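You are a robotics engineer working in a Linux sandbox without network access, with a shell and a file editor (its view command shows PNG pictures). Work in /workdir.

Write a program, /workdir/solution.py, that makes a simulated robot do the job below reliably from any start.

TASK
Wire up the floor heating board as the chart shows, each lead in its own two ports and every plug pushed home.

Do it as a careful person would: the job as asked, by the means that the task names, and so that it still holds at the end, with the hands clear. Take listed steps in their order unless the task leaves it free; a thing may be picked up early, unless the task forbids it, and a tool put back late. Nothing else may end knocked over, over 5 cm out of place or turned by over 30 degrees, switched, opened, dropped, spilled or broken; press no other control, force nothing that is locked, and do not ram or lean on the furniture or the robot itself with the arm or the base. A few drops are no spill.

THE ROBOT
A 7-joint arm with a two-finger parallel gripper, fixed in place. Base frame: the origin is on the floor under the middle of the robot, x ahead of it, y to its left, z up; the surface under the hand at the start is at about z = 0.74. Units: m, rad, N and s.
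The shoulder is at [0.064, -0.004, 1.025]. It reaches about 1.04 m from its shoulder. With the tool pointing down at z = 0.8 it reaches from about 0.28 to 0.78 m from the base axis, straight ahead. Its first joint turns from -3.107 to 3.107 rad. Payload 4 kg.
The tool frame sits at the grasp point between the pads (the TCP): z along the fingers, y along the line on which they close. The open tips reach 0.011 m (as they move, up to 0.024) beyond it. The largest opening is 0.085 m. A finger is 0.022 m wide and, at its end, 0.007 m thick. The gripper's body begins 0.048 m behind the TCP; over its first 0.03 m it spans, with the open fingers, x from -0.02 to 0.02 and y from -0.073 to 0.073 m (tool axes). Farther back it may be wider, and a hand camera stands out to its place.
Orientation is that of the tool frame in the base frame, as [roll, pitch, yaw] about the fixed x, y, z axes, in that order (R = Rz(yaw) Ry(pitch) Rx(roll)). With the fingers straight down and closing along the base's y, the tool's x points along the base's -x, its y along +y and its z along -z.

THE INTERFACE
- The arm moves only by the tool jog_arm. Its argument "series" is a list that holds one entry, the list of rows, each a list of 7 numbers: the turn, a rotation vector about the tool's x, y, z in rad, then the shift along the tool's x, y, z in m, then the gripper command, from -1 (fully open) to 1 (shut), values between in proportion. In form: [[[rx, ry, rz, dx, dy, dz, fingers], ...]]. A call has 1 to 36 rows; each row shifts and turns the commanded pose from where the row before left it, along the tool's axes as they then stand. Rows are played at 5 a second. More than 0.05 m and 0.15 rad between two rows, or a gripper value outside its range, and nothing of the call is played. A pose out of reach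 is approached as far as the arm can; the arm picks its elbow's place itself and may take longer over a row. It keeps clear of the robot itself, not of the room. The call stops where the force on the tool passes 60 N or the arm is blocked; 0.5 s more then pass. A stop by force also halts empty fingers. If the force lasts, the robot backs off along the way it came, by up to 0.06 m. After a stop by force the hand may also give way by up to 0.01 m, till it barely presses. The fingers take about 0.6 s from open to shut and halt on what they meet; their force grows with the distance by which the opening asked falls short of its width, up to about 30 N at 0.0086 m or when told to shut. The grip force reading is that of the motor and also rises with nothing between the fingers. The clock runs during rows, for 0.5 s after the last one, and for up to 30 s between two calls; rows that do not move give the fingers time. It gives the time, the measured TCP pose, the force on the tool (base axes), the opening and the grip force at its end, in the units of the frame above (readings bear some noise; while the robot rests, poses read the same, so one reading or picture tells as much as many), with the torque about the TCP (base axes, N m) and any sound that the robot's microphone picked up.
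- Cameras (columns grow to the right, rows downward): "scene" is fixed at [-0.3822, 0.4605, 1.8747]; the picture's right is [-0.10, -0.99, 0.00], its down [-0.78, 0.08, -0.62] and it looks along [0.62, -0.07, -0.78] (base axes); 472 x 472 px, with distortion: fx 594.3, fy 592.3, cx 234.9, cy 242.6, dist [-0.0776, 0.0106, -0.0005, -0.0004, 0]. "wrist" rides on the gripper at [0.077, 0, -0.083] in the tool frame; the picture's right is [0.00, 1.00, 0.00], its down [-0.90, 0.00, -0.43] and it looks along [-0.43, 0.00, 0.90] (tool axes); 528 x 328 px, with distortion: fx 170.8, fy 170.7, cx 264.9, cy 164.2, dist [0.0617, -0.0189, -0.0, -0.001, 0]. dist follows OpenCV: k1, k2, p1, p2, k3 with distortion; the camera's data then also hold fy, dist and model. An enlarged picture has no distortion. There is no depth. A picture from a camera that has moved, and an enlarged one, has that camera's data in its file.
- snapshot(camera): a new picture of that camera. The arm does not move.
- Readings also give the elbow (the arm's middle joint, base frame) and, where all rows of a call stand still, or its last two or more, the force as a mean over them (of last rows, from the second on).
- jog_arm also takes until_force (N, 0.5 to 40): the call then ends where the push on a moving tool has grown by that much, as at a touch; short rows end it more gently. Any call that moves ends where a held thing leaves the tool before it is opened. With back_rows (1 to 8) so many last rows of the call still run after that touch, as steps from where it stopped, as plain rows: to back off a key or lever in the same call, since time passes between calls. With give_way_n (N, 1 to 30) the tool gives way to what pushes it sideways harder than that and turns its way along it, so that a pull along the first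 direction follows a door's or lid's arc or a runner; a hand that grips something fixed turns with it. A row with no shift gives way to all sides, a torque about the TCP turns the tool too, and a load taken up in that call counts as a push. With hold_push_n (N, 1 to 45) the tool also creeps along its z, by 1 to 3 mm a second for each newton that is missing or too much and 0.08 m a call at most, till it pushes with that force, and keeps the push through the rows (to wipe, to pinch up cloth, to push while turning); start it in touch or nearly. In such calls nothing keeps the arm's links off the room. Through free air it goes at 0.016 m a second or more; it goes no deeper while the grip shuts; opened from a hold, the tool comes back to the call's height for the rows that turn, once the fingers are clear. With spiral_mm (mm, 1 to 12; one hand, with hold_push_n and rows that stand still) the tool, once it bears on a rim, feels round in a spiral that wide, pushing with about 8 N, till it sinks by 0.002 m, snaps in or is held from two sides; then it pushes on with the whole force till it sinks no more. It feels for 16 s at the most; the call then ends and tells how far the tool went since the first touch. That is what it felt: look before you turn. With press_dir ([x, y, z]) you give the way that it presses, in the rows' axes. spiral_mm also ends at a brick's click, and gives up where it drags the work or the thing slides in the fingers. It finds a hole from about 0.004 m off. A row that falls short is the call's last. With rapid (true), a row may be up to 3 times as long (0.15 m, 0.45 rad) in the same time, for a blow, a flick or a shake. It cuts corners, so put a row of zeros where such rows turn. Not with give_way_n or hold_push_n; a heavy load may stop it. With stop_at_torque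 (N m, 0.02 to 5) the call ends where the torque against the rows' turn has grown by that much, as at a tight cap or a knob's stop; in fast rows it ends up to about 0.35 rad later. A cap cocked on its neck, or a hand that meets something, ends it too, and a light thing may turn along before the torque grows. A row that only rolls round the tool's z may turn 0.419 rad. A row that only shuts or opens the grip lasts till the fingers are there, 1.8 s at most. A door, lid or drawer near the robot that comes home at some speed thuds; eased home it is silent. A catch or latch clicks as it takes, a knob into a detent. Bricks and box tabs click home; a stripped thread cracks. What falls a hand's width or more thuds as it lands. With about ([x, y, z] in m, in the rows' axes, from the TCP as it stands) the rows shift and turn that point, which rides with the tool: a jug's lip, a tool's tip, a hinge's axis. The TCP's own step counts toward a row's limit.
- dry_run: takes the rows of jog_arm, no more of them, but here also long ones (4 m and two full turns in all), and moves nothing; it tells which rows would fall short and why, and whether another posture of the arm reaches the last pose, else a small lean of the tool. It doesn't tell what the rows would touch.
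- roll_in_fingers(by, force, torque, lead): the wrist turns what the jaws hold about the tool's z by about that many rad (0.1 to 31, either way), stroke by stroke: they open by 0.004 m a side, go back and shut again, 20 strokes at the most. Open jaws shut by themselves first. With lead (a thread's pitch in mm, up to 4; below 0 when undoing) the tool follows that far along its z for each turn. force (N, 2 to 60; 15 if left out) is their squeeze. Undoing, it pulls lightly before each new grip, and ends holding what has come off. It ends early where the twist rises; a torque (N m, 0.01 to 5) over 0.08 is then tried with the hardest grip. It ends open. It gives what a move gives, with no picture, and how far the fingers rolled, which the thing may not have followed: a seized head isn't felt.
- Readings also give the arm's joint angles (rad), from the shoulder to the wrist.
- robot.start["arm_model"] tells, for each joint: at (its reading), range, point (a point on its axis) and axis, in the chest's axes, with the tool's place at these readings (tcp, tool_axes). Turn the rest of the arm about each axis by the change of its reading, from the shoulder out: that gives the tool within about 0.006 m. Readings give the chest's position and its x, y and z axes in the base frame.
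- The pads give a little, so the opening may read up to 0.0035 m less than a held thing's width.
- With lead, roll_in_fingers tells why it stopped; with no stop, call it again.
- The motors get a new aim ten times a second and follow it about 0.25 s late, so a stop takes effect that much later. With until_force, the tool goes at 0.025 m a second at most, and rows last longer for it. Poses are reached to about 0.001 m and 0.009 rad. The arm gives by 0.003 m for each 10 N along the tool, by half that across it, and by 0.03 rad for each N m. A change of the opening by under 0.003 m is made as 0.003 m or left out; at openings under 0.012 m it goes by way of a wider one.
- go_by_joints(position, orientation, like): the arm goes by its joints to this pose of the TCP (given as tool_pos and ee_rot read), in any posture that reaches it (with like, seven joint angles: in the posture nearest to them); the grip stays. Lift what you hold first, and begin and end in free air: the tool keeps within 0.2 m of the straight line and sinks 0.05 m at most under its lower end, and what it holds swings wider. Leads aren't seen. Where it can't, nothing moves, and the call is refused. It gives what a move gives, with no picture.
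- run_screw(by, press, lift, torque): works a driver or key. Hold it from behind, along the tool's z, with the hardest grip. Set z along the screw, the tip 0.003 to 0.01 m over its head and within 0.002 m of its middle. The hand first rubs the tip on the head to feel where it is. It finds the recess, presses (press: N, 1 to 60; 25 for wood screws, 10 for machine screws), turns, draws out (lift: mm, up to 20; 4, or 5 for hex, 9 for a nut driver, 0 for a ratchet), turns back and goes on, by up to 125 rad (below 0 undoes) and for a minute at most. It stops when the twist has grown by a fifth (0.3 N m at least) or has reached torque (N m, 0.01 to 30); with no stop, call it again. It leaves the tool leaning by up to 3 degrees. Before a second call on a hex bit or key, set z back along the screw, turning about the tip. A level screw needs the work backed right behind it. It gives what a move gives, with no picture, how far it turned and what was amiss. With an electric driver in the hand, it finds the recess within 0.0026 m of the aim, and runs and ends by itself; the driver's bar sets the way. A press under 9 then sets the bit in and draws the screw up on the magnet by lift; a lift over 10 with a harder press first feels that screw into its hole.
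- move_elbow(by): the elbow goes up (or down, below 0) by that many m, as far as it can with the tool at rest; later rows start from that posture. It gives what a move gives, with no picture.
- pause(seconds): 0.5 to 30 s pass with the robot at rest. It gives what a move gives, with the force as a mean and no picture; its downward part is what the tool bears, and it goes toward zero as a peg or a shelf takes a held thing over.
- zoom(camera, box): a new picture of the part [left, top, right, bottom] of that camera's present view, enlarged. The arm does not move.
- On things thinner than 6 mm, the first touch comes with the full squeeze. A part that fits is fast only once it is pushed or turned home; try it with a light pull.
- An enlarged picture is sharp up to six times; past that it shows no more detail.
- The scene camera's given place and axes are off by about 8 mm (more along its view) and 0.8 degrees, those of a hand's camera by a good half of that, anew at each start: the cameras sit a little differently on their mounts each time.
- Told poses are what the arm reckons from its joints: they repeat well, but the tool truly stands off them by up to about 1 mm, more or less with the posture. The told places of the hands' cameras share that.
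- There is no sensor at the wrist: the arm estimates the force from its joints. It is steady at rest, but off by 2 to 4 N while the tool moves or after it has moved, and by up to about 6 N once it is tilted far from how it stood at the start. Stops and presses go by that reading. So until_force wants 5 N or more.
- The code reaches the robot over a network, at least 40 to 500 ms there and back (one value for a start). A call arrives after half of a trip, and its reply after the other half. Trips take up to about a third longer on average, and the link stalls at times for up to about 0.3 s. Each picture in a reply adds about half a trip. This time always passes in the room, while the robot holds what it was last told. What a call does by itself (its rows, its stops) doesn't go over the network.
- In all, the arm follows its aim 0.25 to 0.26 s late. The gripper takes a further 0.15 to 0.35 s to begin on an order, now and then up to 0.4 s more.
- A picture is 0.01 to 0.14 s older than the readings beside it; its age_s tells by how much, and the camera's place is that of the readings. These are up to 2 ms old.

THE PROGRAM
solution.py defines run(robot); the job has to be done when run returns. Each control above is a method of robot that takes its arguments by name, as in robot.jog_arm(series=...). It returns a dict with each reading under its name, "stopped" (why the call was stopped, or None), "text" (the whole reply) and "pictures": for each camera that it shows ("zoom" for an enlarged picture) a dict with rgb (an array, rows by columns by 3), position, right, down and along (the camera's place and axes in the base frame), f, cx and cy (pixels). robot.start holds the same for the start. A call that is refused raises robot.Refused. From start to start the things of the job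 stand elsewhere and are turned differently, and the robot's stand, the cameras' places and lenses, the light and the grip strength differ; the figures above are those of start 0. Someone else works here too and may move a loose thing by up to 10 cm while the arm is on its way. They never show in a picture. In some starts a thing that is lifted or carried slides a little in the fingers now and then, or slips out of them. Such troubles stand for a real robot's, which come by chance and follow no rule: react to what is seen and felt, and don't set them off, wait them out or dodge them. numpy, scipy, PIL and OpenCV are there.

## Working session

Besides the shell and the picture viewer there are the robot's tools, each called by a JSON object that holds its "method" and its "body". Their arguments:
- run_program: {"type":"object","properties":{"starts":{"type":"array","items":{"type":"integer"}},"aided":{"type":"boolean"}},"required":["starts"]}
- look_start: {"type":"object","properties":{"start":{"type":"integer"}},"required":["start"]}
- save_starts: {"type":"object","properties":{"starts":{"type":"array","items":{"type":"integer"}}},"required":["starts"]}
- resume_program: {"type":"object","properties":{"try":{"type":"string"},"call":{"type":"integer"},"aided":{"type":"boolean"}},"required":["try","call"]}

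Start 0 reads:
time: 0.0
tool_pos: [0.4294, 0.333, 1.0721]
ee_rot: [3.141, 0.0, -3.142]
force: [0.0, 0.0, 0.0]
torque: [0.0, 0.0, 0.0]
finger_gap: 0.0852
finger_force: 0.1
joint angles: [0.714, 0.454, -0.028, 1.187, 0.012, 1.503, 2.402]
elbow: [0.203, 0.117, 1.4029]
chest position: [0.0, -0.0002, 1.0249]
chest axes: [[1.0, 0.0002, 0.0], [-0.0002, 1.0, 0.0], [0.0, 0.0, 1.0]]
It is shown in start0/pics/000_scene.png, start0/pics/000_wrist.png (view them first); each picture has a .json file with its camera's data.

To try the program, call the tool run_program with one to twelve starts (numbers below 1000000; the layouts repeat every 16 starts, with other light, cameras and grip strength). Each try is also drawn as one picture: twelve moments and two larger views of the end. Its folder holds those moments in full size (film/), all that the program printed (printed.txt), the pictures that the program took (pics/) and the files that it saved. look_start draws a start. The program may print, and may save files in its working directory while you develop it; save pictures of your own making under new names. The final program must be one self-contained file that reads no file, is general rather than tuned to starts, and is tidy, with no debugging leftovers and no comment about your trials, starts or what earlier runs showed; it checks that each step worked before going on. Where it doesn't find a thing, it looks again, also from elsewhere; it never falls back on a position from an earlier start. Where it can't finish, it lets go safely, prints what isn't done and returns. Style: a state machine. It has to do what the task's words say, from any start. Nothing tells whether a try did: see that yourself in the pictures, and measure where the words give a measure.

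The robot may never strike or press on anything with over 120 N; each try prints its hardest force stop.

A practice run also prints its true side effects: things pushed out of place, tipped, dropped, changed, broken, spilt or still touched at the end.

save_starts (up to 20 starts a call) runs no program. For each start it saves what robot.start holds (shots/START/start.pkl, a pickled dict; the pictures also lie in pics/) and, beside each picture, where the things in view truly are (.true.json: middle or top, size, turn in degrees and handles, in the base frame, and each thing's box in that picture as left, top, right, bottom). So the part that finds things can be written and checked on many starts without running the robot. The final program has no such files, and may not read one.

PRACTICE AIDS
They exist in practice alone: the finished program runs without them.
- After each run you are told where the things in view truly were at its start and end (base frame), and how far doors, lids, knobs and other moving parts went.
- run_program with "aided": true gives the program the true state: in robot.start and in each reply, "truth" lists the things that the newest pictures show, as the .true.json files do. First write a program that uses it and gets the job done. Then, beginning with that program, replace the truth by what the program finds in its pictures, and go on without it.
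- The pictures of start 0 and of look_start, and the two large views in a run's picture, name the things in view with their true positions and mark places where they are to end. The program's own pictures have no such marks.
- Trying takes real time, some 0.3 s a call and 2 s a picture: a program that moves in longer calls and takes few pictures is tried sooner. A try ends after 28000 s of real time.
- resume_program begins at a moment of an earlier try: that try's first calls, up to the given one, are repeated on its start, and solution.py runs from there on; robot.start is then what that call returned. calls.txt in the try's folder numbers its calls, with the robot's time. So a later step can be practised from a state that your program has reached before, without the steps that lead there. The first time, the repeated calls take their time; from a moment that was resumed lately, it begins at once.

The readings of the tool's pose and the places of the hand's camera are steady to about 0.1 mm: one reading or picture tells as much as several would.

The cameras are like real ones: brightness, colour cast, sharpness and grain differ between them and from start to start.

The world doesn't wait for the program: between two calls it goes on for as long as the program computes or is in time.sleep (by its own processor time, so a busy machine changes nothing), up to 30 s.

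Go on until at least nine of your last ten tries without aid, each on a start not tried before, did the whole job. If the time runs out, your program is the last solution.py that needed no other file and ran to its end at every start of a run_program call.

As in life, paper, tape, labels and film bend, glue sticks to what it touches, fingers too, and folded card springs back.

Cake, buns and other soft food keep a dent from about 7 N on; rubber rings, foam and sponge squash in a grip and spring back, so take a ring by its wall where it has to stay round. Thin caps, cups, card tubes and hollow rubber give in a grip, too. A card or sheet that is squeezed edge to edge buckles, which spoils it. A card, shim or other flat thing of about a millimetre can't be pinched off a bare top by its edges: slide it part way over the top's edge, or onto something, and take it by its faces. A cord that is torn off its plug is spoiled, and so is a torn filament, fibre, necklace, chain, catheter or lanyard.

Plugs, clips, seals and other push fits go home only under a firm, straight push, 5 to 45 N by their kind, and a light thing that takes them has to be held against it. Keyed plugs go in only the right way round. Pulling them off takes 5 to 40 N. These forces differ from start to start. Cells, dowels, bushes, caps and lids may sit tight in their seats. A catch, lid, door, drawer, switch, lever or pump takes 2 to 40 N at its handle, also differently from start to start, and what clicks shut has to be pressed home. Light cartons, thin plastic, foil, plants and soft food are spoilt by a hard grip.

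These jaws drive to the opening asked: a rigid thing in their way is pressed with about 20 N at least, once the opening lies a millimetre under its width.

```bash
cd /workdir; ls -laR . | head -50; cat start0/pics/*.json; nproc; python3 -V
```

```text
.:
total 16
drwxr-xr-x  4 agent agent 4096 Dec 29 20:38 .
drwxr-xr-x 22 root  root  4096 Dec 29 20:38 ..
drwxr-xr-x  2 agent agent 4096 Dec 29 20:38 pics
drwxr-xr-x  3 agent agent 4096 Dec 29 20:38 start0

./pics:
total 8
drwxr-xr-x 2 agent agent 4096 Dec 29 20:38 .
drwxr-xr-x 4 agent agent 4096 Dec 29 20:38 ..

./start0:
total 12
drwxr-xr-x 3 agent agent 4096 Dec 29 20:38 .
drwxr-xr-x 4 agent agent 4096 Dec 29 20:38 ..
drwxr-xr-x 2 agent agent 4096 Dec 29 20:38 pics

./start0/pics:
total 668
drwxr-xr-x 2 agent agent   4096 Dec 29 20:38 .
drwxr-xr-x 3 agent agent   4096 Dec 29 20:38 ..
-rw-r--r-- 1 agent agent    280 Jan  1  1970 000_scene.json
-rw-r--r-- 1 agent agent 370419 Jan  1  1970 000_scene.png
-rw-r--r-- 1 agent agent    273 Jan  1  1970 000_wrist.json
-rw-r--r-- 1 agent agent 292576 Jan  1  1970 000_wrist.png
{"position": [-0.3822, 0.4605, 1.8747], "right": [-0.1048, -0.9945, 0.0], "down": [-0.7794, 0.0821, -0.6211], "along": [0.6177, -0.0651, -0.7837], "f": 594.3, "cx": 234.9, "cy": 242.6, "fy": 592.3, "dist": [-0.0776, 0.0106, -0.0005, -0.0004, 0], "model": "radial", "age_s": 0.072}{"position": [0.3528, 0.3338, 1.1546], "right": [-0.0011, 1.0, -0.0008], "down": [0.9027, 0.0014, 0.4304], "along": [0.4304, -0.0002, -0.9027], "f": 170.8, "cx": 264.9, "cy": 164.2, "fy": 170.7, "dist": [0.0617, -0.0189, -0.0, -0.001, 0], "model": "radial", "age_s": 0.038}2
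Python 3.13.15
```

View /workdir/start0/pics/000_scene.png

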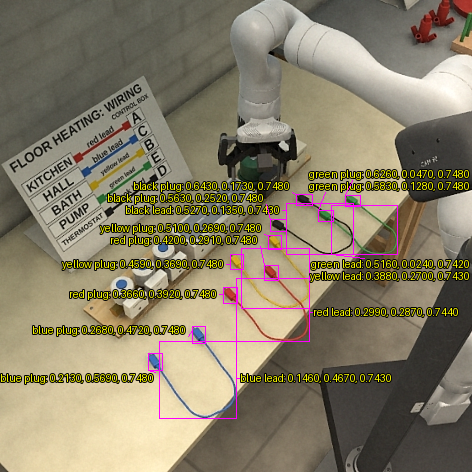

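View /workdir/start0/pics/000_wrist.png

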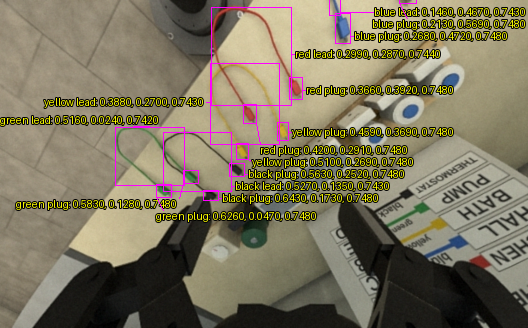

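{"method": "save_starts", "body": {"starts": [0,1,2,3,4,5,6,7,8,9,10,11,12,13,14,15]}}

```text
shots/0: start.pkl, pics/000_scene.true.json, pics/000_wrist.true.json
shots/1: start.pkl, pics/000_scene.true.json, pics/000_wrist.true.json
shots/2: start.pkl, pics/000_scene.true.json, pics/000_wrist.true.json
shots/3: start.pkl, pics/000_scene.true.json, pics/000_wrist.true.json
shots/4: start.pkl, pics/000_scene.true.json, pics/000_wrist.true.json
shots/5: start.pkl, pics/000_scene.true.json, pics/000_wrist.true.json
shots/6: start.pkl, pics/000_scene.true.json, pics/000_wrist.true.json
shots/7: start.pkl, pics/000_scene.true.json, pics/000_wrist.true.json
shots/8: start.pkl, pics/000_scene.true.json, pics/000_wrist.true.json
shots/9: start.pkl, pics/000_scene.true.json, pics/000_wrist.true.json
shots/10: start.pkl, pics/000_scene.true.json, pics/000_wrist.true.json
shots/11: start.pkl, pics/000_scene.true.json, pics/000_wrist.true.json
shots/12: start.pkl, pics/000_scene.true.json, pics/000_wrist.true.json
shots/13: start.pkl, pics/000_scene.true.json, pics/000_wrist.true.json
shots/14: start.pkl, pics/000_scene.true.json, pics/000_wrist.true.json
shots/15: start.pkl, pics/000_scene.true.json, pics/000_wrist.true.json
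```

```bash
cd /workdir; ls -R shots/0; cat shots/0/pics/000_scene.true.json; echo; cat shots/0/pics/000_wrist.true.json; python3 -c "
import pickle
d=pickle.load(open('shots/0/start.pkl','rb'))
for k,v in d.items():
    if k=='pictures':
        for c,p in v.items(): print(c,{a:(b if a!='rgb' else b.shape) for a,b in p.items()})
    else: print(k,repr(v))
"; pip list 2>/dev/null; fc-list | head -30
```

```text
shots/0:
pics
start.pkl

shots/0/pics:
000_scene.json
000_scene.png
000_scene.true.json
000_wrist.json
000_wrist.png
000_wrist.true.json
{"time_s": 0.0, "things": [{"name": "red lead", "centre": [0.299, 0.287, 0.744], "corners": [[0.401, 0.28, 0.748], [0.348, 0.38, 0.748], [0.243, 0.307, 0.742], [0.272, 0.229, 0.744]], "top_z": 0.748, "box": [236, 278, 309, 341]}, {"name": "red plug", "centre": [0.366, 0.392, 0.748], "size": [0.016, 0.016, 0.048], "yaw": -57.0, "tilt": 90, "foot_top_z": [0.74, 0.756], "box": [223, 287, 237, 303]}, {"name": "red plug", "centre": [0.42, 0.291, 0.748], "size": [0.016, 0.016, 0.048], "yaw": -60.0, "tilt": 90, "foot_top_z": [0.74, 0.756], "box": [264, 265, 278, 280]}, {"name": "blue lead", "centre": [0.146, 0.467, 0.743], "corners": [[0.249, 0.461, 0.748], [0.194, 0.559, 0.748], [0.081, 0.474, 0.742], [0.12, 0.408, 0.742]], "top_z": 0.748, "box": [159, 341, 236, 418]}, {"name": "blue plug", "centre": [0.213, 0.569, 0.748], "size": [0.016, 0.016, 0.048], "yaw": -60.0, "tilt": 90, "foot_top_z": [0.74, 0.756], "box": [148, 353, 162, 370]}, {"name": "blue plug", "centre": [0.268, 0.472, 0.748], "size": [0.016, 0.016, 0.048], "yaw": -60.0, "tilt": 90, "foot_top_z": [0.74, 0.756], "box": [192, 326, 205, 343]}, {"name": "yellow lead", "centre": [0.388, 0.27, 0.743], "corners": [[0.491, 0.259, 0.748], [0.439, 0.359, 0.748], [0.324, 0.275, 0.742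], [0.354, 0.213, 0.742]], "top_z": 0.748, "box": [241, 248, 309, 308]}, {"name": "yellow plug", "centre": [0.459, 0.369, 0.748], "size": [0.016, 0.016, 0.048], "yaw": -63.0, "tilt": 90, "foot_top_z": [0.74, 0.756], "box": [230, 254, 243, 269]}, {"name": "yellow plug", "centre": [0.51, 0.269, 0.748], "size": [0.016, 0.016, 0.048], "yaw": -62.0, "tilt": 90, "foot_top_z": [0.74, 0.756], "box": [268, 235, 281, 249]}, {"name": "green lead", "centre": [0.516, 0.024, 0.742], "corners": [[0.609, 0.033, 0.748], [0.566, 0.114, 0.749], [0.455, 0.028, 0.738], [0.489, -0.037, 0.735]], "top_z": 0.749, "box": [331, 205, 397, 254]}, {"name": "green plug", "centre": [0.583, 0.128, 0.748], "size": [0.016, 0.016, 0.048], "yaw": -52.0, "tilt": 89, "foot_top_z": [0.74, 0.757], "box": [318, 210, 333, 221]}, {"name": "green plug", "centre": [0.626, 0.047, 0.748], "size": [0.016, 0.016, 0.048], "yaw": -52.0, "tilt": 90, "foot_top_z": [0.74, 0.756], "box": [345, 195, 360, 206]}, {"name": "black lead", "centre": [0.527, 0.135, 0.743], "corners": [[0.517, 0.071, 0.742], [0.628, 0.157, 0.748], [0.548, 0.236, 0.748], [0.464, 0.134, 0.742]], "top_z": 0.748, "box": [286, 203, 353, 254]}, {"name": "black plug", "centre": [0.563, 0.252, 0.748], "size": [0.016, 0.016, 0.048], "yaw": -44.0, "tilt": 90, "foot_top_z": [0.74, 0.756], "box": [270, 219, 286, 231]}, {"name": "black plug", "centre": [0.643, 0.173, 0.748], "size": [0.016, 0.016, 0.048], "yaw": -44.0, "tilt": 90, "foot_top_z": [0.74, 0.756], "box": [296, 194, 312, 205]}]}
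{"time_s": 0.0, "things": [{"name": "red lead", "centre": [0.299, 0.287, 0.744], "corners": [[0.401, 0.28, 0.748], [0.348, 0.38, 0.748], [0.243, 0.307, 0.742], [0.272, 0.229, 0.744]], "top_z": 0.748, "box": [211, 7, 291, 105]}, {"name": "red plug", "centre": [0.366, 0.392, 0.748], "size": [0.016, 0.016, 0.048], "yaw": -57.0, "tilt": 90, "foot_top_z": [0.74, 0.756], "box": [289, 77, 302, 99]}, {"name": "red plug", "centre": [0.42, 0.291, 0.748], "size": [0.016, 0.016, 0.048], "yaw": -60.0, "tilt": 90, "foot_top_z": [0.74, 0.756], "box": [243, 104, 256, 123]}, {"name": "blue lead", "centre": [0.146, 0.467, 0.743], "corners": [[0.249, 0.461, 0.748], [0.194, 0.559, 0.748], [0.081, 0.474, 0.742], [0.12, 0.408, 0.742]], "top_z": 0.748, "box": [329, -9, 340, 15]}, {"name": "blue plug", "centre": [0.213, 0.569, 0.748], "size": [0.016, 0.016, 0.048], "yaw": -60.0, "tilt": 90, "foot_top_z": [0.74, 0.756], "box": [399, -10, 416, 3]}, {"name": "blue plug", "centre": [0.268, 0.472, 0.748], "size": [0.016, 0.016, 0.048], "yaw": -60.0, "tilt": 90, "foot_top_z": [0.74, 0.756], "box": [335, 13, 350, 43]}, {"name": "yellow lead", "centre": [0.388, 0.27, 0.743], "corners": [[0.491, 0.259, 0.748], [0.439, 0.359, 0.748], [0.324, 0.275, 0.742], [0.354, 0.213, 0.742]], "top_z": 0.748, "box": [210, 63, 279, 144]}, {"name": "yellow plug", "centre": [0.459, 0.369, 0.748], "size": [0.016, 0.016, 0.048], "yaw": -63.0, "tilt": 90, "foot_top_z": [0.74, 0.756], "box": [277, 122, 288, 140]}, {"name": "yellow plug", "centre": [0.51, 0.269, 0.748], "size": [0.016, 0.016, 0.048], "yaw": -62.0, "tilt": 90, "foot_top_z": [0.74, 0.756], "box": [236, 143, 248, 159]}, {"name": "green lead", "centre": [0.516, 0.024, 0.742], "corners": [[0.609, 0.033, 0.748], [0.566, 0.114, 0.749], [0.455, 0.028, 0.738], [0.489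, -0.037, 0.735]], "top_z": 0.749, "box": [115, 127, 184, 185]}, {"name": "green plug", "centre": [0.583, 0.128, 0.748], "size": [0.016, 0.016, 0.048], "yaw": -52.0, "tilt": 89, "foot_top_z": [0.74, 0.757], "box": [183, 170, 198, 183]}, {"name": "green plug", "centre": [0.626, 0.047, 0.748], "size": [0.016, 0.016, 0.048], "yaw": -52.0, "tilt": 90, "foot_top_z": [0.74, 0.756], "box": [156, 184, 171, 197]}, {"name": "black lead", "centre": [0.527, 0.135, 0.743], "corners": [[0.517, 0.071, 0.742], [0.628, 0.157, 0.748], [0.548, 0.236, 0.748], [0.464, 0.134, 0.742]], "top_z": 0.748, "box": [163, 132, 231, 191]}, {"name": "black plug", "centre": [0.563, 0.252, 0.748], "size": [0.016, 0.016, 0.048], "yaw": -44.0, "tilt": 90, "foot_top_z": [0.74, 0.756], "box": [229, 163, 244, 176]}, {"name": "black plug", "centre": [0.643, 0.173, 0.748], "size": [0.016, 0.016, 0.048], "yaw": -44.0, "tilt": 90, "foot_top_z": [0.74, 0.756], "box": [203, 190, 218, 200]}]}stopped None
text 'time: 0.0\ntool_pos: [0.4294, 0.333, 1.0721]\nee_rot: [3.141, 0.0, -3.142]\nforce: [0.0, 0.0, 0.0]\ntorque: [0.0, 0.0, 0.0]\nfinger_gap: 0.0852\nfinger_force: 0.1\njoint angles: [0.714, 0.454, -0.028, 1.187, 0.012, 1.503, 2.402]\nelbow: [0.203, 0.117, 1.4029]\nchest position: [0.0, -0.0002, 1.0249]\nchest axes: [[1.0, 0.0002, 0.0], [-0.0002, 1.0, 0.0], [0.0, 0.0, 1.0]]'
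time 0.0
tool_pos [0.4294, 0.333, 1.0721]
ee_rot [3.141, 0.0, -3.142]
force [0.0, 0.0, 0.0]
torque [0.0, 0.0, 0.0]
finger_gap 0.0852
finger_force 0.1
joint angles [0.714, 0.454, -0.028, 1.187, 0.012, 1.503, 2.402]
elbow [0.203, 0.117, 1.4029]
chest position [0.0, -0.0002, 1.0249]
chest axes [[1.0, 0.0002, 0.0], [-0.0002, 1.0, 0.0], [0.0, 0.0, 1.0]]
scene {'position': array([-0.3822,  0.4605,  1.8747]), 'right': array([-0.1048, -0.9945,  0.    ]), 'down': array([-0.7794,  0.0821, -0.6211]), 'along': array([ 0.6177, -0.0651, -0.7837]), 'f': 594.3, 'cx': 234.9, 'cy': 242.6, 'fy': 592.3, 'dist': array([-0.0776,  0.0106, -0.0005, -0.0004,  0.    ]), 'model': 'radial', 'age_s': 0.072, 'rgb': (472, 472, 3)}
wrist {'position': array([0.3528, 0.3338, 1.1546]), 'right': array([-1.1e-03,  1.0e+00, -8.0e-04]), 'down': array([0.9027, 0.0014, 0.4304]), 'along': array([ 4.304e-01, -2.000e-04, -9.027e-01]), 'f': 170.8, 'cx': 264.9, 'cy': 164.2, 'fy': 170.7, 'dist': array([ 0.0617, -0.0189, -0.    , -0.001 ,  0.    ]), 'model': 'radial', 'age_s': 0.038, 'rgb': (328, 528, 3)}
arm_model {'at': [0.71436, 0.45309, -0.02827, 1.187, 0.01292, 1.5022, 2.4007], 'range': [[-3.05433, 3.05433], [-2.19911, 2.19911], [-3.05433, 3.05433], [0.03491, 2.53073], [-3.05433, 3.05433], [-2.04204, 2.04204], [-3.05433, 3.05433]], 'point': [[0.06, 0.0, -0.1284], [0.0635, -0.0041, 0.0], [0.1373, 0.0514, 0.1892], [0.2025, 0.1165, 0.3784], [0.3517, 0.2615, 0.3641], [0.4296, 0.3329, 0.3568], [0.4295, 0.3329, 0.1893]], 'axis': [[0.0, 0.0, 1.0], [-0.6551, 0.7556, 0.0], [-0.3307, -0.2867, -0.8991], [-0.674, 0.7386, 0.0124], [-0.7363, -0.6731, 0.069], [-0.6748, 0.738, -0.0004], [0.0, 0.0006, 1.0]], 'slides': [False, False, False, False, False, False, False], 'tcp': [0.4295, 0.3329, 0.0473], 'tool_axes': [[-1.0, 0.0002,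 0.0], [0.0002, 1.0, -0.0006], [0.0, -0.0006, -1.0]]}bash: fc-list: command not found
```

```bash
cd /workdir; mkdir -p v; python3 -c "
import pickle,numpy as np,cv2
for g in range(4):
    ims=[]
    for s in range(4*g,4*g+4):
        d=pickle.load(open(f'shots/{s}/start.pkl','rb'))
        im=d['pictures']['scene']['rgb']; print(s,im.shape,d['pictures']['scene']['position'],d['tool_pos'],d['ee_rot'],d['pictures']['wrist']['rgb'].shape,d['pictures']['wrist']['f'],d['pictures']['scene']['f'])
        ims.append(cv2.resize(im,(800,800),interpolation=cv2.INTER_CUBIC))
    cv2.imwrite(f'v/sc{g}.png',np.vstack([np.hstack(ims[:2]),np.hstack(ims[2:])])[...,::-1])
"
```

```text
0 (472, 472, 3) [-0.3822  0.4605  1.8747] [0.4294, 0.333, 1.0721] [3.141, 0.0, -3.142] (328, 528, 3) 170.8 594.3
1 (472, 472, 3) [ 0.9916 -0.7085  1.6219] [0.3096, 0.3403, 1.0878] [3.141, -0.002, -3.142] (328, 528, 3) 170.8 540.8
2 (472, 472, 3) [ 0.7004 -0.4095  1.3977] [0.3271, 0.3231, 1.0337] [3.142, 0.0, -3.141] (328, 528, 3) 170.8 417.5
3 (472, 472, 3) [ 0.6022 -0.2074  1.6075] [0.0927, 0.3641, 1.1086] [-3.14, 0.0, -3.14] (328, 528, 3) 170.8 460.6
4 (472, 472, 3) [ 0.5551 -0.2852  1.6163] [0.4237, 0.1788, 1.1149] [3.141, 0.0, 3.141] (328, 528, 3) 170.8 420.3
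5 (472, 472, 3) [ 0.9474 -0.8066  1.5594] [0.2277, 0.3994, 1.0777] [-3.141, 0.0, -3.14] (328, 528, 3) 170.8 545.8
6 (472, 472, 3) [ 0.582  -0.3445  1.423 ] [0.2716, 0.2603, 1.1261] [-3.141, 0.0, 3.142] (328, 528, 3) 170.8 484.0
7 (472, 472, 3) [ 0.4773 -0.6188  1.9395] [0.2293, 0.3985, 1.0413] [-3.142, 0.0, -3.141] (328, 528, 3) 170.8 594.3
8 (472, 472, 3) [-0.2046  0.3274  1.4756] [0.4775, 0.2603, 1.0265] [-3.142, 0.0, 3.141] (328, 528, 3) 170.8 515.8
9 (472, 472, 3) [ 0.7204 -0.3528  1.5376] [0.3182, 0.3416, 1.0684] [-3.142, 0.0, -3.141] (328, 528, 3) 170.8 411.2
10 (472, 472, 3) [ 0.6236 -0.371   1.5068] [0.4094, 0.2106, 1.1121] [3.142, 0.002, -3.139] (328, 528, 3) 170.8 470.1
11 (472, 472, 3) [ 0.4596 -0.457   1.3983] [0.1854, 0.4203, 1.0424] [3.141, 0.0, -3.141] (328, 528, 3) 170.8 421.9
12 (472, 472, 3) [-0.3045  0.5727  1.4716] [0.4567, 0.0434, 1.1041] [-3.141, 0.002, 3.14] (328, 528, 3) 170.8 444.4
13 (472, 472, 3) [ 0.4468 -0.3154  1.5599] [0.2927, 0.2359, 1.1262] [3.141, -0.002, -3.14] (328, 528, 3) 170.8 422.4
14 (472, 472, 3) [-0.1854  0.3493  1.6561] [0.4109, 0.1092, 1.1056] [3.141, 0.002, -3.141] (328, 528, 3) 170.8 463.9
15 (472, 472, 3) [-0.3081  0.5549  1.4377] [0.4406, 0.1322, 1.0363] [3.141, 0.001, -3.139] (328, 528, 3) 170.8 421.8
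```

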